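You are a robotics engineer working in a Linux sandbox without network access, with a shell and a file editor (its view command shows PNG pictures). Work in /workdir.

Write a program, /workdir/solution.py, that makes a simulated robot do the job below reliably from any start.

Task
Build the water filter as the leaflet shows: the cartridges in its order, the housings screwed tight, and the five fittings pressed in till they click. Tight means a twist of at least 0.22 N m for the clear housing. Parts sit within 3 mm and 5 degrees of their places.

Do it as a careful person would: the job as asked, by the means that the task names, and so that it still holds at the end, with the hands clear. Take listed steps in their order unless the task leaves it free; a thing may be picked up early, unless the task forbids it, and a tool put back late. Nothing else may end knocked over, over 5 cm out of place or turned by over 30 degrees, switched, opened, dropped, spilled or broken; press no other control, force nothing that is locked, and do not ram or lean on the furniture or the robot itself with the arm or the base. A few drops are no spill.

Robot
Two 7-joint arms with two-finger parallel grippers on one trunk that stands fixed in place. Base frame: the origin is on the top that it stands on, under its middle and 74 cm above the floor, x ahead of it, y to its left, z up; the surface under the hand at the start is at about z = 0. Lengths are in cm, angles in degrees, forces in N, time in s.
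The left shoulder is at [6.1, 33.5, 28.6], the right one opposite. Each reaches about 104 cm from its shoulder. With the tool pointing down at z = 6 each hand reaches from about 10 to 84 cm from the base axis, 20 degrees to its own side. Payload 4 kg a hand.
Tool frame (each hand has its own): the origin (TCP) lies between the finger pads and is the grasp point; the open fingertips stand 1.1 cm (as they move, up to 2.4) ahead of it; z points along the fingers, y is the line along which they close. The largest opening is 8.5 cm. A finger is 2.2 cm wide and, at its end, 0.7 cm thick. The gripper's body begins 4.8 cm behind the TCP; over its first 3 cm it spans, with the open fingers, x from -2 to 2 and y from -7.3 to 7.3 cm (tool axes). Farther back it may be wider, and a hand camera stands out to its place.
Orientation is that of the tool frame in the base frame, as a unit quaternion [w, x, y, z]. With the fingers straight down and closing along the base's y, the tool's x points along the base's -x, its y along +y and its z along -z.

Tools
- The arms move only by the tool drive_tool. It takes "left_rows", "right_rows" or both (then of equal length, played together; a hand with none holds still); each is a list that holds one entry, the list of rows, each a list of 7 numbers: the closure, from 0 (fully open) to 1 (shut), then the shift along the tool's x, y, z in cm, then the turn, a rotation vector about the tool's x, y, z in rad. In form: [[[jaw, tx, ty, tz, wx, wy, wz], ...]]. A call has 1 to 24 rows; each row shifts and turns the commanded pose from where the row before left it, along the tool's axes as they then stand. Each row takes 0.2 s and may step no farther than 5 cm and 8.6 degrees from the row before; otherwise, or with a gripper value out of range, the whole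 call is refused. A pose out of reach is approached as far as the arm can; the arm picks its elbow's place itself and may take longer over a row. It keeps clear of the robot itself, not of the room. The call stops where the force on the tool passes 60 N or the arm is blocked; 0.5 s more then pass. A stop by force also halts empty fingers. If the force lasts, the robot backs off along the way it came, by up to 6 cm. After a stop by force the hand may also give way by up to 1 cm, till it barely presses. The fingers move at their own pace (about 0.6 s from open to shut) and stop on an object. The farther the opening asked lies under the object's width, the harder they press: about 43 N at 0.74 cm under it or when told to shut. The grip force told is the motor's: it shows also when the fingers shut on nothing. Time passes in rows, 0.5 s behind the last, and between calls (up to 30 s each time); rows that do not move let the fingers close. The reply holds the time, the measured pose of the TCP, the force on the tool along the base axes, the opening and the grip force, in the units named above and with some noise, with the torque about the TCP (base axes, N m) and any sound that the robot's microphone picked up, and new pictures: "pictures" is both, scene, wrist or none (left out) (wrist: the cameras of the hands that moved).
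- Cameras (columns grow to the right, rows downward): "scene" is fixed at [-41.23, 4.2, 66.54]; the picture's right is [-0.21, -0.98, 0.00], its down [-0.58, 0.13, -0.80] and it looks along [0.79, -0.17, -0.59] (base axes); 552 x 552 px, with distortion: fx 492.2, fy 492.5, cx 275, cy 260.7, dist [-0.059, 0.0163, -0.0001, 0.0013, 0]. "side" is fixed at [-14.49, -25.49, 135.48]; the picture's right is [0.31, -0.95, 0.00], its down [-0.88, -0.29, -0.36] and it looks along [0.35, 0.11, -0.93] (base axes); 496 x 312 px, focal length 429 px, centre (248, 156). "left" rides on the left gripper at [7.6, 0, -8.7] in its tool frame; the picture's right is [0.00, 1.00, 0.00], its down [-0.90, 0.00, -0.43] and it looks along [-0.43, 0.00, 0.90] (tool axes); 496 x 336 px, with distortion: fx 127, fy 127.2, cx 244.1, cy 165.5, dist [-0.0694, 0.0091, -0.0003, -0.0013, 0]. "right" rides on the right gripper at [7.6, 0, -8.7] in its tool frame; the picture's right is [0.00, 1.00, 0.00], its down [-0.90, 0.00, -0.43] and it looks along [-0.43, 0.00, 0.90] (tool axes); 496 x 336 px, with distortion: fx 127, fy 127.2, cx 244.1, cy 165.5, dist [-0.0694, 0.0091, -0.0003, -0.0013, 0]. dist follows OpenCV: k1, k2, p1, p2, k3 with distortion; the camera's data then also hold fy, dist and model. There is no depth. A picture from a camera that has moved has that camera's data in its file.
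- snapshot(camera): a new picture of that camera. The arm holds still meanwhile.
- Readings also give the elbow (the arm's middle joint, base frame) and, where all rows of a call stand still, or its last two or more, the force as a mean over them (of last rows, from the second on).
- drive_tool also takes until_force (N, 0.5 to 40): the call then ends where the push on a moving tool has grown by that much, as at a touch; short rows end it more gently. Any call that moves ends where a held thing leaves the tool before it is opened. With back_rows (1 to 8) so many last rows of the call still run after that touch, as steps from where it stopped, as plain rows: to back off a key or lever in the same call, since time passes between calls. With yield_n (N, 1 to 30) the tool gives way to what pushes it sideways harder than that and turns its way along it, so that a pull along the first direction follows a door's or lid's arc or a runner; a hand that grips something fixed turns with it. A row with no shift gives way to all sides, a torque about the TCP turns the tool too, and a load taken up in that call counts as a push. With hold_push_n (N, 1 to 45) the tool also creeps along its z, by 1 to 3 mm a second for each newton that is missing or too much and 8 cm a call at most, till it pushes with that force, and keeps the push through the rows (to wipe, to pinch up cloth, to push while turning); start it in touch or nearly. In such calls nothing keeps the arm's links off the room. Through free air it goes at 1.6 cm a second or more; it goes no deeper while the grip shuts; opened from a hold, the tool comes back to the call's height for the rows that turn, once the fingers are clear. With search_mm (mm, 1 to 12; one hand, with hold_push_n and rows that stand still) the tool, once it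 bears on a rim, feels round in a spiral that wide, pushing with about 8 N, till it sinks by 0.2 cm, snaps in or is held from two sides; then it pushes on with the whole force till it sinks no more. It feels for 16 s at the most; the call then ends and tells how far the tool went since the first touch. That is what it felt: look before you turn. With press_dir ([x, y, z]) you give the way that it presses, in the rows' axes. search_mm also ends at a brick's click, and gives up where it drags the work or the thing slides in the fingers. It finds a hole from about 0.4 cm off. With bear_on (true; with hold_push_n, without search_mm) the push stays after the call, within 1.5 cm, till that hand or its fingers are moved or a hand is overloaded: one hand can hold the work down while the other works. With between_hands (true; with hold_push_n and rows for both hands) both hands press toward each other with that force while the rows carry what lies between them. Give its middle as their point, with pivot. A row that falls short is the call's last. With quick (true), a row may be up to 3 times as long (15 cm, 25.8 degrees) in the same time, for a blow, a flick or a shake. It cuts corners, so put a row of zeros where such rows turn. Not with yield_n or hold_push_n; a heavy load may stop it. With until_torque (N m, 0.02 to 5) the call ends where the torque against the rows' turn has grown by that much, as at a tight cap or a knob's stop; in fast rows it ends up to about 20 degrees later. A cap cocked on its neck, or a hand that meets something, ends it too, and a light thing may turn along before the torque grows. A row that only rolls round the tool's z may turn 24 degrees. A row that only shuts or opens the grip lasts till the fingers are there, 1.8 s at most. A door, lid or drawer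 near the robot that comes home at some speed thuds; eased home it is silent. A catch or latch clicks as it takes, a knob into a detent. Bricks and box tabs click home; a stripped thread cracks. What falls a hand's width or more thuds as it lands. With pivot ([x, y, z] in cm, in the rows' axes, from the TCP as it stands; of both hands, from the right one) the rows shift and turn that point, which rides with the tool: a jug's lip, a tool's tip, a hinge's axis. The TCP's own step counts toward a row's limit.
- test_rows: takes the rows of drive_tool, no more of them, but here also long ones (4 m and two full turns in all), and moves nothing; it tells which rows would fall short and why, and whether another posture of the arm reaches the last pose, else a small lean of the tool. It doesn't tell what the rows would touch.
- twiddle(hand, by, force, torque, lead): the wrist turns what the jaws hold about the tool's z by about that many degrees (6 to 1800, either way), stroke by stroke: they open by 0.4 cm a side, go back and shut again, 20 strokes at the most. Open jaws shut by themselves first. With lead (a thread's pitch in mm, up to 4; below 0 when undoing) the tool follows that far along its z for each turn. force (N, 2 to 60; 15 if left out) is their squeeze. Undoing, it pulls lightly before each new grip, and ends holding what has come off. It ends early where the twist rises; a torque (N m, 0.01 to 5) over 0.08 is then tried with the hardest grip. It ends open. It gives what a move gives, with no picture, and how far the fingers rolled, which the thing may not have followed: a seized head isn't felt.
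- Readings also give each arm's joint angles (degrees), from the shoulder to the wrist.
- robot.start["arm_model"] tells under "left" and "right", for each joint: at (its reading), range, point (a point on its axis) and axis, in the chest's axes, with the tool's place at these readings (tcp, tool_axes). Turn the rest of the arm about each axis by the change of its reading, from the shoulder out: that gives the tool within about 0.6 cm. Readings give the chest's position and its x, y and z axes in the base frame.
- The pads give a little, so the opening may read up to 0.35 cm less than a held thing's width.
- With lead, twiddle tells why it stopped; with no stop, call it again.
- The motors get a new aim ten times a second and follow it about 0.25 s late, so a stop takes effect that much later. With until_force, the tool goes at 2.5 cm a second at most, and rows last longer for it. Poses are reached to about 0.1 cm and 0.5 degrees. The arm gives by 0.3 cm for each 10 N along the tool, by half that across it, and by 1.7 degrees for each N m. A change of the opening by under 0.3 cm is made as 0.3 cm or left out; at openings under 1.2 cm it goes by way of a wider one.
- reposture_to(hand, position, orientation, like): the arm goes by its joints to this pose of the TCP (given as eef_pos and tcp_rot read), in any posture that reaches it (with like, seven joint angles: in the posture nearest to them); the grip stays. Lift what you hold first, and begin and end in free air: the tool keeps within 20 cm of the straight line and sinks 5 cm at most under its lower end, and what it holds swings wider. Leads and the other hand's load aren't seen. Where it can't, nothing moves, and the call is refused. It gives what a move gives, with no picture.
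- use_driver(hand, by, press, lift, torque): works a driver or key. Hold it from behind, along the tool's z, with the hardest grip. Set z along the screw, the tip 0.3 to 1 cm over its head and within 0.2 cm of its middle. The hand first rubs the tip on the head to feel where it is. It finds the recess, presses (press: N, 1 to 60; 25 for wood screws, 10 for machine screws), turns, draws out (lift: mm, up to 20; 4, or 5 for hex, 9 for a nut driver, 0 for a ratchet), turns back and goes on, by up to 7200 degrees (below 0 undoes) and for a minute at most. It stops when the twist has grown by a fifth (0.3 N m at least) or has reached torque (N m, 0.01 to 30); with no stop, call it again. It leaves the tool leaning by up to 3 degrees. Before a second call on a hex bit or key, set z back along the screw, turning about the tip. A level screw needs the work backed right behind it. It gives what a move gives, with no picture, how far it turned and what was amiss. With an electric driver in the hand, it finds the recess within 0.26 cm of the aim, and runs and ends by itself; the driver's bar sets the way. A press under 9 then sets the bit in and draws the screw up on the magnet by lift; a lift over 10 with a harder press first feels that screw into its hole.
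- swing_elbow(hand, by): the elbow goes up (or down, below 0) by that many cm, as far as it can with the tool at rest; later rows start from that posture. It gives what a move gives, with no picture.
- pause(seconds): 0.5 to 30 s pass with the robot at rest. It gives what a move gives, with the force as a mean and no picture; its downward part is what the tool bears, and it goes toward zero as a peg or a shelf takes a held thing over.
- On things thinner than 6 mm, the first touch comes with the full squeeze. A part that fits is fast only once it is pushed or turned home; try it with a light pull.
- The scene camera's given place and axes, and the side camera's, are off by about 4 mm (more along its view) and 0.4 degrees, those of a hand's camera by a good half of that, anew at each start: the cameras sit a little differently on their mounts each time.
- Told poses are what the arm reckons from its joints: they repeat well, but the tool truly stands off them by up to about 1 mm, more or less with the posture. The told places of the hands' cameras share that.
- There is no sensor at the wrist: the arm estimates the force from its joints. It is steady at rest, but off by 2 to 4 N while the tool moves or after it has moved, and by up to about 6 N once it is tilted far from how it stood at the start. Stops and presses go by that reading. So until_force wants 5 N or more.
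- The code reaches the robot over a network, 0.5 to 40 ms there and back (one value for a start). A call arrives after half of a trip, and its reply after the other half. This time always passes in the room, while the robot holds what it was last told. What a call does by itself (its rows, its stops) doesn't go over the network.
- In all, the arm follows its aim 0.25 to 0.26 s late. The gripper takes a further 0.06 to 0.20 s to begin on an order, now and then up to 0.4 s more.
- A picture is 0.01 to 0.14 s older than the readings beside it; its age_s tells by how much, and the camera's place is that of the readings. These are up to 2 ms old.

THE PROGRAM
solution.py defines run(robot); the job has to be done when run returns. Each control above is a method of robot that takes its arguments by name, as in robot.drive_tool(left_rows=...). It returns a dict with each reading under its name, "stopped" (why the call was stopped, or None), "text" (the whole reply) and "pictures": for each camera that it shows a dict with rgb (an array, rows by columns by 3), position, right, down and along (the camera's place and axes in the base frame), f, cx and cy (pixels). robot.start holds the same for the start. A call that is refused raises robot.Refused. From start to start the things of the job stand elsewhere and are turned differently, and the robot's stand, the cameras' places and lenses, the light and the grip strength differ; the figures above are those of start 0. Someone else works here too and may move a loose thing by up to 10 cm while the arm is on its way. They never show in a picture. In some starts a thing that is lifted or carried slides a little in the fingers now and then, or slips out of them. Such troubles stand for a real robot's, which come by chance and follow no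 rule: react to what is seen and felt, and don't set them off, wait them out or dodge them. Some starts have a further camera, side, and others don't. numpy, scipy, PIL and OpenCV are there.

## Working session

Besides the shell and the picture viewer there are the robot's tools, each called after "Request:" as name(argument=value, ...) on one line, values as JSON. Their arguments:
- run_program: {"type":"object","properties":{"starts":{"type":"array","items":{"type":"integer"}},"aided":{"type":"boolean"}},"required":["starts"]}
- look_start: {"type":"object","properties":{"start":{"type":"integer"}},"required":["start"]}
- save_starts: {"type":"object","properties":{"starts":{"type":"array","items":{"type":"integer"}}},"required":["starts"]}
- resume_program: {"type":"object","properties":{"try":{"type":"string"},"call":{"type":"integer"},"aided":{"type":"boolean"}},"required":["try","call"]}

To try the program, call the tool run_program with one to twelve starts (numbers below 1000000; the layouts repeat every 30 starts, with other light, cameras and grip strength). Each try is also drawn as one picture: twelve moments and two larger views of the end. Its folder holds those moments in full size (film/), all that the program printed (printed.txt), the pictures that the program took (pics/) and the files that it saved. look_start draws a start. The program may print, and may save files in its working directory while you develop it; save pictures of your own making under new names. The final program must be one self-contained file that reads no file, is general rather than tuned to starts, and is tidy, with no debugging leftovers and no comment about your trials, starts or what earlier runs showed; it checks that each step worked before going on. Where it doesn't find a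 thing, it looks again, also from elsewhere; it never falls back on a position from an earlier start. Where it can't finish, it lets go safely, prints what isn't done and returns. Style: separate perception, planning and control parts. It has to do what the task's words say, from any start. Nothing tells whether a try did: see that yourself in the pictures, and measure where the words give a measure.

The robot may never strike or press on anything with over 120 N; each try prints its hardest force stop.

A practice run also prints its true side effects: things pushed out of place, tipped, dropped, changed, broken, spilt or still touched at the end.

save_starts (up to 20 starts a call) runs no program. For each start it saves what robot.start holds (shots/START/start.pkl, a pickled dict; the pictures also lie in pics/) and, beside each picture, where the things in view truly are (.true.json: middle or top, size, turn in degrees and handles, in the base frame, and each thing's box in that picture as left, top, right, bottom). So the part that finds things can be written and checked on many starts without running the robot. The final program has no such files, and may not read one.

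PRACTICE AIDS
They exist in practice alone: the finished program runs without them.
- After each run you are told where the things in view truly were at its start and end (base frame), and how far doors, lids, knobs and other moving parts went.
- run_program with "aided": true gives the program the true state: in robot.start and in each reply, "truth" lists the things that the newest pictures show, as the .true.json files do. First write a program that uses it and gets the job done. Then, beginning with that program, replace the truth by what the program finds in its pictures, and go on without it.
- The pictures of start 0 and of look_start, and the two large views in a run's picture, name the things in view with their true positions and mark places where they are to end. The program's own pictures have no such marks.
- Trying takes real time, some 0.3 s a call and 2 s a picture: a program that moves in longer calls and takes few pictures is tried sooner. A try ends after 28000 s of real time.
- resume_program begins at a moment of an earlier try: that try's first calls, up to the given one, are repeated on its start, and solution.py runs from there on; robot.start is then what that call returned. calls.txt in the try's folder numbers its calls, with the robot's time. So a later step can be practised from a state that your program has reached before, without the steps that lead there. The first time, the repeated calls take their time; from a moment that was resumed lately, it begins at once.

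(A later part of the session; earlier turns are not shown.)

```bash
cd /workdir/dev; cat src/d_perception.py
```

```text
# ======================================================================================
# Perception
# ======================================================================================

def ramp(x, low, high):
    return np.clip((x - low) / (high - low), 0, 1)


def sample(image, pixels):
    flat = np.clip(pixels, -9, 9999).reshape(1, -1, 2).astype(np.float32)
    if not flat.size:
        return np.zeros(pixels.shape[:-1] + image.shape[2:], np.float32)
    chunks = [cv2.remap(image, flat[:, i:i + 30000], None, cv2.INTER_LINEAR, borderMode=cv2.BORDER_REPLICATE)[0]
              for i in range(0, flat.shape[1], 30000)]
    return np.concatenate(chunks).reshape(pixels.shape[:-1] + image.shape[2:])


class View:
    """A picture with its camera, its colours measured against the bench and the robot masked out."""

    def __init__(self, picture, blockers, bench, camera=None):
        self.camera = camera
        axes = np.array([picture["right"], picture["down"], picture["along"]]).T
        self.told = self.frame = pose(picture["position"], Rotation.from_matrix(axes).as_matrix())
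        self.focal = np.array([picture["f"], picture.get("fy", picture["f"])])
        self.centre = np.array([picture["cx"], picture["cy"]]) - 0.5
        self.dist = np.array(picture.get("dist", np.zeros(5)), float)
        rgb = picture["rgb"].astype(np.float32)
        self.size = np.array(rgb.shape[1::-1])
        self.depth = self._depth_of(blockers)
        grey = sample(rgb, self.project(bench)[self.sees(bench)])
        self.colour = rgb / np.maximum(np.median(grey if len(grey) > 30 else rgb.reshape(-1, 3), 0), 20)
        self.features = {}

    @property
    def eye(self):
        return self.frame[:3, 3]

    def project(self, points):
        local = (points - self.eye) @ self.frame[:3, :3]
        z = np.maximum(local[..., 2], 0.25 * norm(local[..., :2]) + 1e-6)
        x, y = local[..., 0] / z, local[..., 1] / z
        k1, k2, p1, p2, k3 = self.dist
        r2 = x * x + y * y
        held = np.minimum(r2, 1.6 * dot(self.size / self.focal, self.size / self.focal) / 4)
        gain = 1 + held * (k1 + held * (k2 + held * k3))
        return np.stack([x * gain + 2 * p1 * x * y + p2 * (r2 + 2 * x * x),
                         y * gain + p1 * (r2 + 2 * y * y) + 2 * p2 * x * y], -1) * self.focal + self.centre

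    def rays(self, pixels):
        flat = cv2.undistortPointsIter(((pixels - self.centre) / self.focal).reshape(-1, 1, 2), np.eye(3),
                                       self.dist, None, None, (cv2.TERM_CRITERIA_COUNT, 15, 0))[:, 0]
        return unit(np.c_[flat, np.ones(len(flat))]) @ self.frame[:3, :3].T

    def _depth_of(self, blockers):
        width, height = (self.size + 2) // 3
        rows, columns = grid(np.arange(height) * 3.0 + 1, np.arange(width) * 3.0 + 1)
        rays = self.rays(np.c_[columns, rows]).astype(np.float32)
        depth = np.full(len(rays), 999, np.float32)
        for *centre, radius in blockers:
            line = np.array(centre) - self.eye
            if norm(line) > radius + 0.3:
                hit = rays @ unit(line).astype(np.float32) > np.sqrt(1 - (radius / norm(line)) ** 2)
                depth[hit] = np.minimum(depth[hit], norm(line))
        return cv2.erode(depth.reshape(height, width), np.ones((3, 3), np.uint8))

    def sees(self, points, pixels=None):
        pixels = self.project(points) if pixels is None else pixels
        inside = ((pixels > 2) & (pixels < self.size - 3)).all(-1)
        cell = (np.clip(pixels, 0, self.size - 1) / 3).astype(int)
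        return inside & (norm(points - self.eye) < self.depth[cell[..., 1], cell[..., 0]])

    def scale(self, points):
        """Pixels to the cm at these points."""
        return self.focal[0] / np.maximum(norm(points - self.eye), 1)

    def feature(self, name):
        """A map of how much each pixel looks like one thing: 0 to 1, or -1 to 1 for light against dark."""
        if name not in self.features:
            self.features[name] = np.rint(self._feature(name) * 100).astype(np.int8)
        return self.features[name] * np.float32(0.01)

    def _feature(self, name):
        r, g, b = np.moveaxis(self.colour, -1, 0)
        light = (r + g + b) / 3
        soft = light + 0.25
        if name == "red":
            return ramp(np.minimum(r - 2 * g + b, r - b) / soft, 0.12, 0.5)
        if name == "needle":
            return ramp((r - (g + b) / 2) / soft, -0.1, 0.5)
        if name == "green":
            return ramp((g - np.maximum(r, b)) / soft, 0.05, 0.25)
        if name == "blue":
            return ramp(np.minimum(b - r, 3 * (b - g)) / soft, 0.18, 0.45)
        if name == "warm":
            return ramp((r - b) / soft, 0.25, 0.5) * (1 - self.feature("red"))
        if name == "wood":
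            return ramp((r - b) / soft, 0.14, 0.32) * (1 - self.feature("red"))
        plain = 1 - ramp(np.ptp(self.colour, axis=-1) / soft, 0.22, 0.45)
        if name == "white":
            return ramp(light, 1.15, 1.45) * plain
        if name == "black":
            return ramp(light, 0.72, 0.48) * plain
        if name == "light":
            return ramp(light, 0.6, 2.2)
        if name == "plain":
            return plain
        if name == "dial":
            return self.feature("white") - self.feature("black")
        around = cv2.medianBlur(np.clip(light * 100, 0, 255).astype(np.uint8), 25) / np.float32(100)
        contrast = (light - around) / (around + 0.1) * plain
        return np.clip(contrast / np.where(contrast > 0, 0.25, 0.5), -1, 1)


def measure_edges(shape, at, view, reach):
    """For each edge point of the shape: its place, pixels per cm of motion, the offset found and its strength."""
    spacing = np.clip(2.5 / view.scale(at[:3, 3]), 0.25, 0.9)
    points, normals, behind, ahead = shape.edges(apply(inverse(at), view.eye), spacing)
    points, normals = apply(at, points), normals @ at[:3, :3].T
    seen = view.sees(points)
    points, normals, behind, ahead = points[seen], normals[seen], behind[seen], ahead[seen]
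    pixels = view.project(points)
    along = unit(view.project(points + 0.01 * np.cross(normals, unit(points - view.eye))) - pixels)
    across = along[:, ::-1] * [1, -1]
    rate = dot(view.project(points + 0.01 * normals) - pixels, across) / 0.01
    across *= np.sign(rate)[:, None]
    steps = np.arange(-reach - 1.25, reach + 1.3, 0.5)
    line = pixels[:, None] + steps[:, None] * across[:, None]
    profile = sum(sample(view.colour, line + side * along[:, None]) for side in (-0.7, 0, 0.7)) / 3
    change = profile[:, 3:] - profile[:, :-3]
    steps = steps[:-3] + 0.75
    hue = HUE[ahead] - HUE[behind]
    level = BRIGHTNESS[ahead] - BRIGHTNESS[behind]
    sign = np.where((level > 0).all(1), 1, 0) - np.where((level < 0).all(1), 1, 0)
    light = np.where(sign[:, None] == 0, np.abs(change.mean(-1)), sign[:, None] * change.mean(-1))
    response = np.maximum(np.where(norm(hue)[:, None] > 0.2, dot(change, unit(hue)[:, None]), light), 0)
    left, middle, right = response[:, :-2], response[:, 1:-1], response[:, 2:]
    merit = np.sqrt(middle) * np.exp(-(steps[1:-1] / reach) ** 2) * ((middle >= left) & (middle >= right))
    best = np.arange(len(points)), merit.argmax(1)
    left, middle, right = left[best], middle[best], right[best]
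    offset = steps[1:-1][best[1]] + np.clip(0.25 * (right - left) / (2 * middle - left - right + 1e-6), -0.3, 0.3)
    strength = ramp(middle, 0.02, 0.12) * (merit[best] > 0) * np.where((norm(hue) > 0.2) | (sign != 0), 1, 0.6)
    return points, normals * np.abs(rate)[:, None], offset, strength


def motion_rows(points, gradients, frame):
    """How each edge point's offset grows with a shift along and a turn about the frame's axes."""
    axes = frame[:3, :3]
    return np.c_[gradients @ axes, np.cross(points - frame[:3, 3], gradients) @ axes]


def nudge(frame, step):
    return frame @ pose(step[:3], from_rotvec(step[3:])) @ inverse(frame)


def robust_step(rows, offsets, weights, slack, spent, reach):
    """Least squares with outliers weighed down; slack is how far each unknown is expected to go."""
    prior = np.diag(1 / np.square(slack))
    step = np.zeros(rows.shape[1])
    for width in (reach, 0.6 * reach, 0.35 * reach, 0.25 * reach):
        w = weights / (1 + ((offsets - rows @ step) / width) ** 2) ** 2
        step = np.linalg.solve(rows.T @ (rows * w[:, None]) + prior, rows.T @ (w * offsets) - prior @ spent)
    return step


def fit(shape, at, views, slack, axes=np.eye(3), pivot=None, reaches=(4, 3, 2, 1.5)):
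    """Moves a shape until its edges lie on those of the pictures. Gives the pose and the share of edges met."""
    frame = pose(apply(at, shape.hull.mean(0)) if pivot is None else pivot, axes)
    spent, support = np.zeros(6), 0.0
    for reach in reaches:
        points, gradients, offsets, strengths = (
            np.concatenate(x) for x in zip(*(measure_edges(shape, at, view, reach) for view in views)))
        if len(points) < 8:
            return at, 0.0
        rows = motion_rows(points, gradients, frame)
        step = robust_step(rows, offsets, strengths, np.maximum(slack, 1e-4), spent, reach)
        motion = nudge(frame, step)
        at, frame, spent = motion @ at, pose(apply(motion, frame[:3, 3]), axes), spent + step
        support = float(np.mean(strengths * np.exp(-((offsets - rows @ step) / 0.8) ** 2)))
    return at, support


def calibrate(shape, at, views, mounts):
    """Finds the manifold's pose and how each hand camera sits on its mount, from views all round it."""
    names = list(mounts)
    slack = np.r_[[5, 5, 0.03, 1e-4, 1e-4, 1], np.tile([0.25, 0.25, 0.5] + [0.005] * 3, len(names))]
    spent = np.zeros(len(slack))
    for reach in (4, 3, 2, 1.5, 1.5):
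        blocks = []
        for view in views:
            view.frame = view.told @ mounts[view.camera]
            points, gradients, offsets, strengths = measure_edges(shape, at, view, reach)
            rows = np.zeros((len(points), len(slack)))
            first = 6 + 6 * names.index(view.camera)
            rows[:, :6] = motion_rows(points, gradients, at)
            rows[:, first:first + 6] = -motion_rows(points, gradients, view.frame)
            blocks.append((rows, offsets, 0.3 * strengths))
        step = robust_step(*(np.concatenate(x) for x in zip(*blocks)), slack, spent, reach)
        spent += step
        at = nudge(at, step[:6]) @ at
        for name, part in zip(names, step[6:].reshape(-1, 6)):
            mounts[name] = mounts[name] @ nudge(np.eye(4), part)
    for view in views:
        view.frame = view.told @ mounts[view.camera]
    return at


class Plan:
    """The pictures laid flat over a patch of the bench, height by height."""

    def __init__(self, views, low, high, cell):
        self.views, self.low, self.cell = views, np.array(low, float), cell
        xs, ys = (np.arange(a, b, cell) for a, b in zip(low, high))
        self.points = np.stack(np.meshgrid(xs, ys, [0.0], indexing="ij"), -1)[:, :, 0].astype(np.float32)
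        self.maps, self.layers = {}, {}

    def _maps(self, z):
        if z not in self.maps:
            points = self.points + np.float32(z * EZ)
            self.maps[z] = []
            for view in self.views:
                pixels = view.project(points)
                line = points - view.eye
                weight = view.sees(points, pixels) * ramp(unit(line) @ view.frame[:3, 2], 0.3, 0.7)
                weight *= (view.scale(points) * line[..., 2] / norm(line)) ** 2
                self.maps[z].append((cv2.convertMaps(np.clip(pixels, -9, 9999).astype(np.float32), None,
                                                     cv2.CV_16SC2), weight.astype(np.float16)))
        return self.maps[z]

    def coverage(self, z=0.0):
        return sum(weight.astype(np.float32) for _, weight in self._maps(z))

    def layer(self, feature, z):
        if (feature, z) not in self.layers:
            total = sum(cv2.remap(view.feature(feature), *maps, cv2.INTER_LINEAR) * weight
                        for view, (maps, weight) in zip(self.views, self._maps(z)))
            self.layers[feature, z] = total / (self.coverage(z) + 0.3)
        return self.layers[feature, z]

    def match(self, template, angle=0.0):
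        """The score of a template (feature, height, points, weights)... turned by an angle, at each cell."""
        score = np.zeros(self.points.shape[:2], np.float32)
        for feature, z, points, weights in template:
            cells = np.rint(points @ about(EZ, angle)[:2, :2].T / self.cell).astype(int)
            half = np.abs(cells).max()
            kernel = np.zeros((2 * half + 1,) * 2, np.float32)
            np.add.at(kernel, tuple((cells + half).T), weights)
            score += cv2.filter2D(self.layer(feature, z), -1, kernel, borderType=cv2.BORDER_CONSTANT)
        return score

    def best(self, template, angles):
        scores = np.full(self.points.shape[:2], -9, np.float32)
        chosen = np.zeros_like(scores)
        for angle in angles:
            score = self.match(template, angle)
            chosen[score > scores] = angle
            scores = np.maximum(score, scores)
        return scores, chosen

    def within(self, frame, low, high):
        local = apply(inverse(frame), self.points.reshape(-1, 3))[:, :2]
        return ((local > low[:2]) & (local < high[:2])).all(1).reshape(self.points.shape[:2])

    def peaks(self, scores, count, apart, least):
        scores, found = scores.copy(), []
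        while len(found) < count and scores.max() > least:
            cell = np.unravel_index(scores.argmax(), scores.shape)
            found.append(cell)
            scores[norm(self.points - self.points[cell]) < apart] = -9
        return found


def patch(feature, z, points, weight):
    points = np.asarray(points, float).reshape(-1, 2)
    return feature, z, points, np.full(len(points), weight / len(points))


def box_points(low, high, step):
    return np.stack(grid(*(np.arange(a + step / 2, b, step) for a, b in zip(low[:2], high[:2]))), -1)


def frame_points(low, high, width, step):
    points = box_points(low[:2] - width, high[:2] + width, step)
    return points[((points < low[:2]) | (points > high[:2])).any(1)]


def find_manifold(views):
    """The white plate with its coloured ports. Gives its pose and a score of up to about 1."""
    plan = Plan(views, (-15, -75), (85, 75), 0.8)
    spot = box_points((-0.8, -0.8), (0.8, 0.8), 0.8)
    template = [patch("white", PLATE_TOP, box_points(PLATE_LOW, PLATE_HIGH, 0.8), 0.8),
                patch("white", PLATE_TOP, frame_points(PLATE_LOW, PLATE_HIGH, 3, 0.8), -0.8)]
    template += [patch(PORT_LOOKS[name], 3.0, spot + PORTS[name], 0.2) for name in ("plug", "knob", "connector")]
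    scores, angles = plan.best(template, np.arange(0, 360, 3) * DEG)
    cell = np.unravel_index(scores.argmax(), scores.shape)
    at = pose(plan.points[cell], about(EZ, angles[cell]))
    at, _ = fit(MANIFOLD, at, views, [2, 2, 0, 0, 0, 0.05], reaches=(4, 3, 2))
    return at, float(scores[cell])


# For each part: the feature that shows it, and the looks that count for and against that feature.
MARKS = {"tube": "blue", "seal": "red", "white": "white", "black": "black", "orange": "warm", "collar": "relief",
         "housing": "blue", "plug": "red", "gauge": "dial", "connector": "blue", "knob": "green", "tap": "relief"}
LIKENESS = {"red": "red", "green": "green", "blue": "blue", "sky": "blue", "orange": "warm", "white": "white",
            "black": "black"}


@lru_cache(None)
def part_template(kind, rest, floor):
    """What a resting part looks like from above: its marks, layer by layer, and the bare ring round it."""
    shape, at, mark = SHAPES[kind], shifted(rest_pose(kind, rest), floor * EZ), MARKS[kind]
    hull, back = apply(at, shape.hull), inverse(at)
    cells = box_points(hull.min(0) - 2, hull.max(0) + 2, 0.25)
    eye = apply(back, 900 * EZ)
    looks, depth = shape.cast(eye, unit(apply(back, np.c_[cells, np.zeros(len(cells))]) - eye))
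    covered, top = looks > 0, 900 - np.minimum(depth, 900)
    sign = np.ones(len(cells))
    if mark in ("relief", "dial"):
        sign[np.isin(looks, (LOOK["black"], LOOK["dim"]))] = -1
    if kind == "collar" and rest == UPRIGHT:
        hole = norm(cells) < shape.bore[0]
        covered, top[hole], sign[hole] = covered | hole, floor + 1.0, -3
    levels = np.array([0.5, 1.2, 2.0, 3.2, 5.0, 7.0, 9.5])
    shares = (1.0, 0.6, 0.3) if rest == UPRIGHT and kind in ("tube", "black", "orange") else (1.0,)
    template = []
    for share in shares:
        layer = levels[np.abs(top[:, None] * share - 0.2 - levels).argmin(1)]
        template += [(mark, z, cells[covered & (layer == z)], sign[covered & (layer == z)]
                      / np.abs(sign[covered]).sum() / len(shares)) for z in np.unique(layer[covered])]
    if kind not in ("collar", "gauge"):
        apart = cdist(cells, cells[covered]).min(1) * (1.8 if kind == "tap" else 1)
        z = levels[np.abs(np.median(top[covered]) - 0.2 - levels).argmin()]
        template.append(patch(mark, z, cells[(apart > 0.6) & (apart < 1.5)], -0.9))
    return template


def best_views(views, point, count):
    """The views that show a point best: large, from above and not at the picture's edge."""
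    merit = []
    for view in views:
        ray = unit(point - view.eye)
        merit.append(view.scale(point) * view.sees(point + np.array([EX, -EX, EY, -EY, 2 * EZ])).mean() ** 2
                     * abs(ray[2]) * ramp(ray @ view.frame[:3, 2], 0.4, 0.8))
    return [views[i] for i in np.argsort(merit)[::-1][:count] if merit[i] > 0.3 * max(merit)]


def likeness(shape, at, views):
    """The share of the shape's picture that has the colours it should have."""
    values = []
    inner = np.concatenate([shape.a + share * shape.length[:, None] * shape.axis for share in (0.2, 0.5, 0.8)])
    rims = shape.hull.reshape(len(shape.a), 2, 16, 3)
    middles = rims.mean(2, keepdims=True)
    rims = 0.3 * middles + 0.6 * rims + 0.1 * middles[:, ::-1]
    points = apply(at, np.concatenate([inner, rims.reshape(-1, 3)[::2]]))
    for view in views:
        seen = points[view.sees(points)]
        eye = apply(inverse(at), view.eye)
        looks = shape.cast(eye, unit(apply(inverse(at), seen) - eye))[0]
        for name, look in LOOK.items():
            if look and (looks == look).any():
                values.append(sample(view.feature(LIKENESS.get(name, "plain")), view.project(seen[looks == look])))
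    return float(np.concatenate(values).mean()) if values else 0.0


def settle(kind, at, views, reaches=(4, 3, 2, 1.5), slack=1.0):
    """Fits a resting part to the pictures. Gives its pose and a score from 0 to 1."""
    shape = SHAPES[kind]
    turn = 0.3 * (abs(at[2, 2]) < 0.99)
    at, support = fit(shape, at, views, [slack, slack, 0, 0, 0, turn], reaches=reaches)
    return at, support * np.sqrt(likeness(shape, at, views))


def search(kind, plan, floors, tries):
    """Poses at which a part may rest, with their scores, best first. A floor is a height and its cells."""
    found = []
    size = np.ptp(SHAPES[kind].hull, axis=0).max()
    for floor, allowed, rests in floors:
        for rest in rests if allowed.any() else ():
            angles = np.arange(0, 360, 360 if rest[0] % 180 == 0 else 7.5 if size > 6 else 30) * DEG
            scores, chosen = plan.best(part_template(kind, rest, floor), angles)
            scores[~allowed] = -9
            for cell in plan.peaks(scores, tries, 2.5, max(0.06, 0.35 * scores.max())):
                at = pose(plan.points[cell] + floor * EZ, about(EZ, chosen[cell])) @ rest_pose(kind, rest)
                views = best_views(plan.views, apply(at, SHAPES[kind].middle), 4)
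                if views:
                    found.append(settle(kind, at, views)[::-1])
    return sorted(found, key=lambda each: -each[0])


def facing(kind, at, views):
    """The part's pose, turned about its axis to where the pictures show its mark."""
    if kind not in FACE_MARKS:
        return at
    feature, z, radii, mark = FACE_MARKS[kind]
    angles = np.arange(120) * 3 * DEG
    points = apply(at, (np.linspace(*radii, 6)[:, None, None] * direction(angles) + z * EZ).reshape(-1, 3))
    wave = 0j
    for view in views:
        ring = sample(view.feature(feature), view.project(points)).reshape(6, -1).mean(0)
        ring = np.maximum(ring - np.percentile(ring, 85), 0) if FACES[kind] == 1 else ring
        frontal = max(unit(view.eye - points[0]) @ at[:3, 2], 0) ** 8
        wave += frontal * view.sees(points).all() * view.scale(points[0]) * (ring @ np.exp(1j * FACES[kind] * angles))
    return at @ spun(wrap(np.angle(wave) - FACES[kind] * mark) / FACES[kind]) if wave else at


def find_racks(plan, allowed):
    """The poses of the wooden racks, by name."""
    racks = {}
    for name, size in RACKS.items():
        low, high = -size / 2, size / 2
        template = [patch("wood", size[2], box_points(low, high, 0.4), 1),
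                    patch("wood", size[2], frame_points(low, high, 1.5, 0.4), -1)]
        if name == "tube":
            template += [patch("blue", z, PEGS.a[:, :2], 0.3) for z in (2.0, 5.0)]
        if name == "seal":
            template.append(patch("red", size[2], box_points(low, high, 0.4), 4))
        scores, angles = plan.best(template, np.arange(0, 180, 2) * DEG)
        for taken, at in racks.items():
            allowed = allowed & ~plan.within(at, -RACKS[taken] / 2 - 1, RACKS[taken] / 2 + 1)
        scores[~allowed] = -9
        cell = np.unravel_index(scores.argmax(), scores.shape)
        if scores[cell] > 0.42:
            racks[name] = pose(plan.points[cell], about(EZ, angles[cell]))
    return racks


def find_leaflet(views, usual):
    """The leaflet's frame, by the step in brightness at its lower edge and its sides."""
    half = LEAFLET_WIDTH / 2
    lower = np.c_[np.linspace(-half + 1, half - 1, 16), np.zeros((16, 2))]
    side = np.c_[np.full(8, half), np.zeros(8), np.linspace(1, 15, 8)]
    edge = np.concatenate([lower, side, side * [-1, 1, 1]])
    inward = np.repeat([EZ, -EX, EX], [16, 8, 8], 0)
    views = best_views(views, usual[:3, 3], 8)
    at = usual
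    for reach, step, turn in ((7, 1.0, 2.5), (1.2, 0.3, 0.6)):
        x, y, yaw = grid(*[np.arange(-reach, reach + 0.01, step)] * 2, np.arange(-4, 5) * turn * DEG)
        poses = at @ pose(np.c_[x, y, 0 * x], about(EZ, yaw))
        score = 0
        for view in views:
            inner, outer = (apply(poses @ LEAFLET_LEAN, edge + way * 0.6 * step * inward) for way in (1, -1))
            light, pixels = view.feature("light"), view.project(outer)
            rise = sample(light, view.project(inner)) - sample(light, pixels)
            score = score + (np.clip(rise, -0.2, 0.2) * view.sees(outer, pixels)).mean(1)
        at = poses[score.argmax()]
    return at


INKS = {"white": (0.8, 0.78, 0.72), "black": (0.3, 0.3, 0.3), "orange": (0.7, 0.5, 0.33)}
CARTRIDGE_DRAWINGS = np.array([[11.2, 0, 24.6], [13.4, 0, 24.2], [15.6, 0, 23.8]])


def read_cartridges(view, leaflet):
    """The cartridges in the leaflet's third step from left to right, and how clearly that order beats the next."""
    def colours(points):
        points = apply(leaflet @ LEAFLET_LEAN, points.reshape(-1, 3)).reshape(points.shape)
        return sample(view.colour, view.project(points)), view.sees(points)

    def box(xs, zs):
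        return np.stack(grid(xs, [0.0], zs), -1)

    paper, seen = colours(CARTRIDGE_DRAWINGS[1] + box(np.linspace(-5, 5, 21), np.linspace(-3, 1.5, 10)))
    shifts = box(np.linspace(-0.9, 0.9, 13), np.linspace(-0.7, 0.7, 9))
    inks, clear = colours(shifts[:, None, None] + CARTRIDGE_DRAWINGS[:, None] + box((-0.25, 0, 0.25), (-0.4, 0, 0.4)))
    if not clear[len(shifts) // 2].all():
        return None, 0.0
    inks = inks.mean(2) / np.percentile(paper[seen], 70, axis=0)
    misfit = {order: norm(inks - [INKS[name] for name in order]).sum(1).min() for order in permutations(CARTRIDGES)}
    best, second = sorted(misfit, key=misfit.get)[:2]
    return best, float(1 - misfit[best] / misfit[second])
```

```bash
cd /workdir/dev; cat src/e_motion.py src/f_world.py
```

```text
# ======================================================================================
# Planning: free room and paths
# ======================================================================================

ROW_STEP, ROW_TURN, ROW_ROLL = 4.7, 8.2 * DEG, 23 * DEG
TRAVEL_MARGIN, TRAVEL_HEIGHT = 1.2, 13.0


class Block:
    """A box to keep clear of."""

    def __init__(self, frame, low, high, margin=0.0):
        self.frame = frame @ pose(np.add(low, high) / 2)
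        self.half, self.margin = np.subtract(high, low) / 2, margin
        extent = np.abs(self.frame[:3, :3]) @ self.half + margin
        self.low, self.high = self.frame[:3, 3] - extent, self.frame[:3, 3] + extent

    def distance(self, points):
        out = np.abs((points - self.frame[:3, 3]) @ self.frame[:3, :3]) - self.half
        return norm(np.maximum(out, 0)) + np.minimum(out.max(-1), 0) - self.margin


class Drums:
    """A shape to keep clear of."""

    def __init__(self, shape, at, margin=0.0):
        self.shape, self.back, self.margin = shape, inverse(at), margin
        hull = apply(at, shape.hull)
        self.low, self.high = hull.min(0) - margin, hull.max(0) + margin

    def distance(self, points):
        shape = self.shape
        line = apply(self.back, points)[:, None] - shape.a
        along = dot(line, shape.axis)
        out = np.sqrt(np.maximum(dot(line, line) - along ** 2, 0)) - shape.radius
        beyond = np.abs(along - shape.length / 2) - shape.length / 2
        inside = np.minimum(np.maximum(out, beyond), 0)
        return (np.hypot(np.maximum(out, 0), np.maximum(beyond, 0)) + inside).min(1) - self.margin


class Balls:
    """A part of the robot to keep clear of."""

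    def __init__(self, body, margin=0.0):
        self.centres, self.radii = body[:, :3], body[:, 3] + margin
        self.low = (self.centres - self.radii[:, None]).min(0)
        self.high = (self.centres + self.radii[:, None]).max(0)

    def distance(self, points):
        return (cdist(points, self.centres) - self.radii).min(1)


def gaps(solids, body, reach=3.0, bench=True):
    """The room between each ball and the nearest solid or the bench, up to the reach."""
    flat = body.reshape(-1, 4)
    points, radii = flat[:, :3], flat[:, 3]
    gap = np.minimum(points[:, 2] - radii, reach) if bench else np.full(len(flat), float(reach))
    if len(flat):
        low, high = (np.ascontiguousarray(points.T) + side * (radii + reach) for side in (-1, 1))
        least, most = low.min(1), high.max(1)
        for solid in solids:
            if (solid.low < most).all() and (solid.high > least).all():
                near = np.flatnonzero((low[1] < solid.high[1]) & (high[1] > solid.low[1]) & (low[2] < solid.high[2]))
                near = near[(low[0, near] < solid.high[0]) & (high[0, near] > solid.low[0])]
                if len(near):
                    gap[near] = np.minimum(gap[near], solid.distance(points[near]) - radii[near])
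    return gap.reshape(body.shape[:-1])


def link_gap(arm, solids, q):
    """The room round the arm's links; its column counts from the forearm on, its upper arm for the hand."""
    links, hand = arm.link_balls(q), moved(arm.forward(q), PALM[-9:])
    gap = np.minimum(gaps(solids, links[..., 2:, :]).min(-1), gaps([Balls(arm.column)], links[..., 7:, :]).min(-1))
    line = hand[..., :, None, :] - links[..., None, 1:5, :] * [1, 1, 1, -1]
    return np.minimum(gap, (norm(line[..., :3]) - line[..., 3]).min((-1, -2)))


def strain(arm, q):
    """A cost, in seconds, for postures near the joints' limits."""
    return 0.012 * np.maximum(22 - arm.spare(q) / DEG, 0) ** 2 + 0.6 * np.sum((q[..., ::2] / np.pi) ** 4, -1)


def reach_cost(arm, solids, tools):
    """How awkward each tool pose is for the arm in its best posture; infinite where it can't be had."""
    cost = np.full(tools.shape[:-2], np.inf)
    span = norm(arm.wrist(tools) - arm.shoulder)
    near = (span > 25.0) & (span < arm.upper + arm.fore - 1.0)
    swivels = np.array([0, -25, 25]) * DEG
    q = arm.solve(tools[near][:, None], swivels + np.zeros((near.sum(), 1)))
    bend = arm.limits[5, 1] - np.abs(q[..., 5])
    room = link_gap(arm, solids, q)
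    each = 2 * np.abs(swivels) + 1.2 * (3 - room) + 0.1 * np.maximum(15 - bend / DEG, 0)
    each = np.where((bend > 4 * DEG) & (room > 0.5), each, np.inf).min(-1, initial=np.inf)
    cost[near] = each + 0.6 * np.maximum(29 - span[near], 0) + 0.4 * np.maximum(span[near] - 67, 0)
    return cost


def rows_needed(poses, step=ROW_STEP, turn=ROW_TURN):
    """The rows that each leg between the poses takes."""
    a, b = poses[..., :-1, :, :], poses[..., 1:, :, :]
    cosine = (np.sum(a[..., :3, :3] * b[..., :3, :3], (-1, -2)) - 1) / 2
    return np.maximum(norm((b - a)[..., :3, 3]) / step, np.arccos(np.clip(cosine, -1, 1)) / turn)


def resample(poses, step=ROW_STEP, turn=ROW_TURN):
    """Evenly spaced poses along a chain of poses, from its first to its last."""
    poses = np.asarray(poses)
    marks = np.r_[0, np.cumsum(rows_needed(poses, step, turn) + 1e-6)]
    place = np.interp(np.linspace(0, marks[-1], int(np.ceil(marks[-1])) + 1), marks, np.arange(len(poses)))
    leg = np.minimum(place.astype(int), len(poses) - 2)
    a, b, share = poses[leg], poses[leg + 1], (place - leg)[:, None]
    twist = to_rotvec(np.swapaxes(a[:, :3, :3], 1, 2) @ b[:, :3, :3])
    return pose(a[:, :3, 3] + share * (b - a)[:, :3, 3], a[:, :3, :3] @ from_rotvec(share * twist))


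def tool_rotation(yaw, tilt=np.zeros(3)):
    """The tool pointing down, turned about the vertical and then tilted by a level rotation vector."""
    return from_rotvec(tilt) @ about(EZ, yaw) @ DOWN


def yaw_and_tilt(tool):
    tilt = swing(-EZ, tool[..., :3, 2])
    return heading((np.swapaxes(tilt, -1, -2) @ tool[..., :3, :3])[..., 1]) - np.pi / 2, to_rotvec(tilt)


def routes(arm, start, goals, laps, heights, bulges):
    """Chains of poses that rise, swing round the shoulder and sink; laps adds whole turns of the tool."""
    share = np.r_[0, 0, np.linspace(0, 1, 17), 1, 1]
    risen = np.r_[0, 0.5, np.ones(17), 0.5, 0]

    def blend(a, b):
        return a + np.multiply.outer(b - a, share)

    (yaw0, tilt0), (yaw1, tilt1) = yaw_and_tilt(start), yaw_and_tilt(goals)
    tilt = tilt0 + share[:, None] * (tilt1 - tilt0)[:, None]
    rotation = tool_rotation(blend(yaw0, yaw0 + wrap(yaw1 - yaw0) + 2 * np.pi * laps), tilt)
    wrist0, wrist1 = arm.wrist(start) - arm.shoulder, arm.wrist(goals) - arm.shoulder
    radius = blend(norm(wrist0[:2]), norm(wrist1[:, :2])) + np.outer(bulges, np.sin(np.pi * share))
    tcp = arm.shoulder + radius[..., None] * direction(blend(heading(wrist0), heading(wrist1)))
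    tcp = tcp + arm.hand * rotation[..., 2]
    low = blend(start[2, 3], goals[:, 2, 3])
    high = np.maximum(start[2, 3], heights)[:, None] * (1 - share) + np.outer(np.maximum(goals[:, 2, 3], heights), share)
    tcp[..., 2] = low + risen * (high - low)
    return pose(tcp, rotation)


@dataclass
class Path:
    cost: float
    goal: int
    poses: np.ndarray
    joints: np.ndarray


def find_path(arm, solids, q, start, body, goals, costs, tails=None):
    """The cheapest free path to one of the goals, from which the arm can go on through that goal's tail."""
    own = solids + [Balls(arm.column, 0.5)]
    for bulges, lifts in (((0,), (0, 6, 13, 21)), ((-9, 0, 10), (0, 10, 20, 30))):
        index, laps, bulge, lift = grid(np.arange(len(goals)), (-1, 0, 1), bulges, lifts)
        turn = wrap(yaw_and_tilt(goals)[0] - yaw_and_tilt(start)[0])[index] + 2 * np.pi * laps
        level = np.minimum(start[2, 3], goals[index, 2, 3])
        keep = (np.abs(turn) < 345 * DEG) & ((lift == 0) | (level + lift < 45))
        index, laps, bulge, lift, level = index[keep], laps[keep], bulge[keep], lift[keep], level[keep]
        chains = routes(arm, start, goals[index], laps, level + lift, bulge)
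        moves = chains.shape[1]
        cost = costs[index] + 0.2 * rows_needed(chains).sum(1)
        if tails is not None:
            chains = np.concatenate([chains, tails[index]], 1)
        joints = np.zeros(chains.shape[:2] + (7,))
        joints[:, 0], alive = q, np.arange(len(chains))
        for k in range(1, chains.shape[1]):
            joints[alive, k], miss = arm.follow(joints[alive, k - 1], chains[alive, k], 2 if k < moves else 3)
            alive = alive[(arm.spare(joints[alive, k]) > min(3 * DEG, arm.spare(q) - 0.3 * DEG)) & (miss < 2.5)]
        ends = joints[alive, moves - 1:]
        cost[alive] += (strain(arm, ends).max(1) + 1.5 * arm.swivel(ends[:, 0]) ** 2
                        + 0.4 * np.abs(np.diff(joints[alive, :, :6], axis=1)).max(2).sum(1))
        best = None
        for i in alive[np.argsort(cost[alive])][:150]:
            if best is not None and cost[i] > best.cost:
                break
            poses = resample(chains[i, :moves])
            extra = path_risk(arm, solids, own, body, poses, joints[i])
            if np.isfinite(extra) and (best is None or cost[i] + extra < best.cost):
                best = Path(cost[i] + extra, index[i], poses, joints[i, moves - 1])
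        if best is not None:
            return best
    return None


def path_risk(arm, solids, own, body, poses, joints):
    """A cost for passing things closely or travelling low; infinite where the path isn't free."""
    swept = moved(resample(poses, 1.3, 5 * DEG), body)
    room = gaps(own, swept).min(1)
    ends = min(room[0], room[-1])
    if room.min() < min(TRAVEL_MARGIN, ends - 0.1):
        return np.inf
    links = link_gap(arm, solids, joints)
    if links.min() < min(0.8, links[0] - 0.1):
        return np.inf
    place = swept[:, :, :2].mean(1)
    away = np.minimum(norm(place - place[0]), norm(place - place[-1])) > 7
    low = np.maximum(TRAVEL_HEIGHT - (swept[..., 2] - swept[..., 3]).min(1), 0)
    return 1.0 * (ends - room.min()) + 1.0 * (3 - links.min()) + 0.02 * np.sum(low * away)


def pick_goals(arm, solids, start, body, tools, costs, count=20):
    """The indices of the most promising tool poses that are free and in reach, and what each costs."""
    costs = costs + reach_cost(arm, solids, tools)
    good = np.flatnonzero(np.isfinite(costs))
    room = gaps(solids + [Balls(arm.column, 0.5)], moved(tools[good], body)).min(1, initial=3)
    costs[good] += np.where(room > TRAVEL_MARGIN, 0.5 * (3 - room), np.inf)
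    trip = 0.2 * rows_needed(np.stack([np.broadcast_to(start, tools.shape), tools], 1))[:, 0]
    order = np.argsort(costs + 0.6 * trip)[:count]
    order = order[np.isfinite(costs[order])]
    return order, costs[order]


def looking_poses(solids, target, distance, earlier=(), yaw=None):
    """Tool poses whose camera has the target in view, and how poor each view is."""
    tilts = np.concatenate([np.zeros((1, 3))] + [size * DEG * direction(np.arange(6) * np.pi / 3) for size in (22, 42)])
    yaws, tilt, side, far = grid(np.arange(12) * np.pi / 6, np.arange(len(tilts)), (-0.42, 0, 0.42), (1.0, 1.45))
    rotation = tool_rotation(yaws, tilts[tilt])
    ray = (rotation @ unit(np.stack([np.full_like(side, -0.2), side, np.ones_like(side)], -1))[..., None])[..., 0]
    eye = target - distance * far[:, None] * ray
    cost = 2 * norm(tilts[tilt]) + 5 * (far - 1) + 12 * np.maximum(np.arccos(-ray[:, 2]) - 40 * DEG, 0)
    for other in earlier:
        apart = np.arccos(np.clip(ray @ unit(target - other), -1, 1))
        cost += 10 * np.maximum(42 * DEG - apart, 0)
    if yaw is not None:
        cost += 8 * np.abs(wrap(yaws - yaw))
    sight = target - np.linspace(2.5, distance, 9)[:, None] * ray[:, None]
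    room = gaps(solids, np.concatenate([sight, np.zeros(sight.shape[:2] + (1,))], -1), bench=False).min(1)
    return pose(eye - rotation @ CAMERA_AT, rotation), cost + 3 * np.maximum(1.5 - room, 0) + 8 * (room < 0)


def resting_poses(arm):
    """High poses round the arm's shoulder, on its own side, where it can wait."""
    angle, radius, z, yaw = grid(np.array([-25, 0, 25, 50, 80, 110]) * DEG * np.sign(arm.shoulder[1]), (28, 40),
                                 (24, 38), np.arange(4) * np.pi / 2)
    tcp = arm.shoulder * [1, 1, 0] + radius[:, None] * direction(angle) + z[:, None] * EZ
    return pose(tcp, tool_rotation(yaw + angle))
# ======================================================================================
# Planning: the things on the bench
# ======================================================================================

SURE = 0.22


@dataclass(eq=False)
class Thing:
    kind: str
    at: np.ndarray
    built: bool = False

    @property
    def shape(self):
        return SHAPES[self.kind]

    @property
    def centre(self):
        return apply(self.at, self.shape.middle)

    def solid(self, margin=0.0):
        return Drums(BULKS[self.kind], self.at, margin)


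@dataclass(eq=False)
class Seat:
    """A place on the manifold, the kind of part that belongs there, and the part once it is in."""
    kind: str
    place: tuple
    name: str
    thing: Thing = None
    done: bool = False


def seats_in_order(cartridges):
    """The leaflet's steps, for its order of the cartridges."""
    layers = (["seal"] * 3, ["tube"] * 3, cartridges, ["collar"] * 3, ["housing"] * 3)
    names = {name: f"{name} cartridge" for name in CARTRIDGES}
    seats = [Seat(kind, SOCKETS[i], f"the {names.get(kind, kind)} of socket {i + 1}")
             for layer in layers for i, kind in enumerate(layer)]
    return seats + [Seat(kind, PORTS[kind], f"the {kind}") for kind in ("plug", "gauge", "connector", "tap", "knob")]


class World:
    """Where everything is, as far as the pictures have shown."""

    def __init__(self, manifold):
        self.manifold = self.room = manifold
        self.leaflet, self.racks, self.things, self.surveyed = manifold @ LEAFLET_USUAL, {}, [], False

    def loose(self, kind=None):
        return [thing for thing in self.things if not thing.built and kind in (None, thing.kind)]

    def missing(self, kind):
        return KIT[kind] - sum(thing.kind == kind for thing in self.things)

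    def pose_of(self, seat, height):
        return self.manifold @ pose((*seat.place, height))

    def assembly(self):
        """The manifold with the parts built onto it, as one shape."""
        back = inverse(self.manifold)
        return Shape(sum((placed(thing.shape.drums, back @ thing.at) for thing in self.things
                          if thing.built and thing.kind != "seal"), MANIFOLD.drums))

    def move_manifold(self, at):
        for thing in self.things:
            if thing.built:
                thing.at = at @ inverse(self.manifold) @ thing.at
        self.manifold = at

    def solids(self, without=()):
        half = LEAFLET_WIDTH / 2
        solids = [Block(self.room, (-200, WALL_BACK, -1), (200, 200, 200)),
                  Block(self.room, (WALL_RIGHT, -200, -1), (200, 200, 200)),
                  Block(self.leaflet @ LEAFLET_LEAN, (-half, 0, 0), (half, 25, LEAFLET_HEIGHT),
                        0.6 if self.surveyed else 4.5),
                  Balls(MAST_FOOT, 0.3), Balls(MAST_POLE, 1.0),
                  Block(self.manifold, PLATE_LOW, PLATE_HIGH), Drums(MANIFOLD, self.manifold)]
        for name, at in self.racks.items():
            size = RACKS[name] + (0.3, 0.3, 0)
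            solids.append(Block(at, size * (-0.5, -0.5, 0), size * (0.5, 0.5, 1) - 0.2 * (name == "seal") * EZ))
            solids += [Drums(PEGS, at)] * (name == "tube")
        return solids + [thing.solid() for thing in self.things if thing not in without]

    def plan_of(self, views, centre=None, radius=None):
        """The pictures laid flat over the whole bench or round a point."""
        if centre is not None:
            return Plan(views, centre[:2] - radius - 8, centre[:2] + radius + 8, 0.3 if radius < 8 else 0.4)
        corners = apply(self.room, np.c_[np.stack(grid(*zip(BENCH_LOW, BENCH_HIGH)), -1), np.zeros(4)])
        return Plan(views, corners.min(0)[:2], corners.max(0)[:2], 0.5)

    def open_bench(self, plan):
        half = LEAFLET_WIDTH / 2
        return (plan.within(self.room, BENCH_LOW, BENCH_HIGH) & ~plan.within(self.manifold, PLATE_LOW, PLATE_HIGH)
                & ~plan.within(self.leaflet, (-half, 0), (half, 40)))

    def in_reach(self, plan, arms):
        """The cells of the open bench on which a hand could take a part."""
        apart = np.min([norm((plan.points - arm.shoulder)[..., :2]) for arm in arms.values()], 0)
        return self.open_bench(plan) & (apart > 8) & (apart < 72) & (norm(plan.points) > 8) & (plan.points[..., 0] > 0)

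    def floors(self, plan, kind, without=(), anywhere=False):
        """The heights at which a part may rest, with the free cells and the ways of resting for each."""
        points = plan.points.reshape(-1, 3)
        free = np.ones(len(points), bool)
        for thing in self.things:
            if thing not in without:
                level = np.c_[points[:, :2], np.full(len(points), thing.centre[2]), np.zeros(len(points))]
                free &= gaps([thing.solid()], level, 1.0, bench=False) > 0.5
                free &= norm(points[:, :2] - thing.centre[:2]) > (3.2 if thing.kind == "seal" else 0)
        free = free.reshape(plan.points.shape[:2])
        bench, floors = self.open_bench(plan) & free, []
        for name, at in self.racks.items():
            top = plan.within(at, -RACKS[name] / 2, RACKS[name] / 2)
            bench &= ~plan.within(at, -RACKS[name] / 2 + 1, RACKS[name] / 2 - 1)
            if name == kind or anywhere:
                floors.append((float(RACKS[name][2]), top & free, RESTS[kind] if anywhere else [UPRIGHT]))
        if anywhere:
            plate = plan.within(self.manifold, PLATE_LOW, PLATE_HIGH) & free
            for port in PORTS.values():
                plate &= norm(plan.points - apply(self.manifold, (*port, 0))) > 1.5
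            floors.append((PLATE_TOP, plate, RESTS[kind]))
        return floors + [(0.0, bench, [UPRIGHT] if kind in STANDING and not anywhere else RESTS[kind])]

    def take_stock(self, plan, anywhere=False):
        """Adds the parts of the kit that the plan shows and that aren't known yet. Gives the doubtful finds."""
        doubtful = []
        for kind in KIT:
            missing = self.missing(kind)
            found = search(kind, plan, self.floors(plan, kind, (), anywhere), missing + 4) if missing else []
            for score, at in found:
                thing = Thing(kind, at)
                if missing and all(norm(thing.centre - known.centre) > 2.6 and
                                   known.solid().distance(thing.centre[None])[0] > 0 for known in self.things):
                    missing -= 1
                    if score > SURE:
                        self.things.append(thing)
                    else:
                        doubtful.append(thing)
        return doubtful
```

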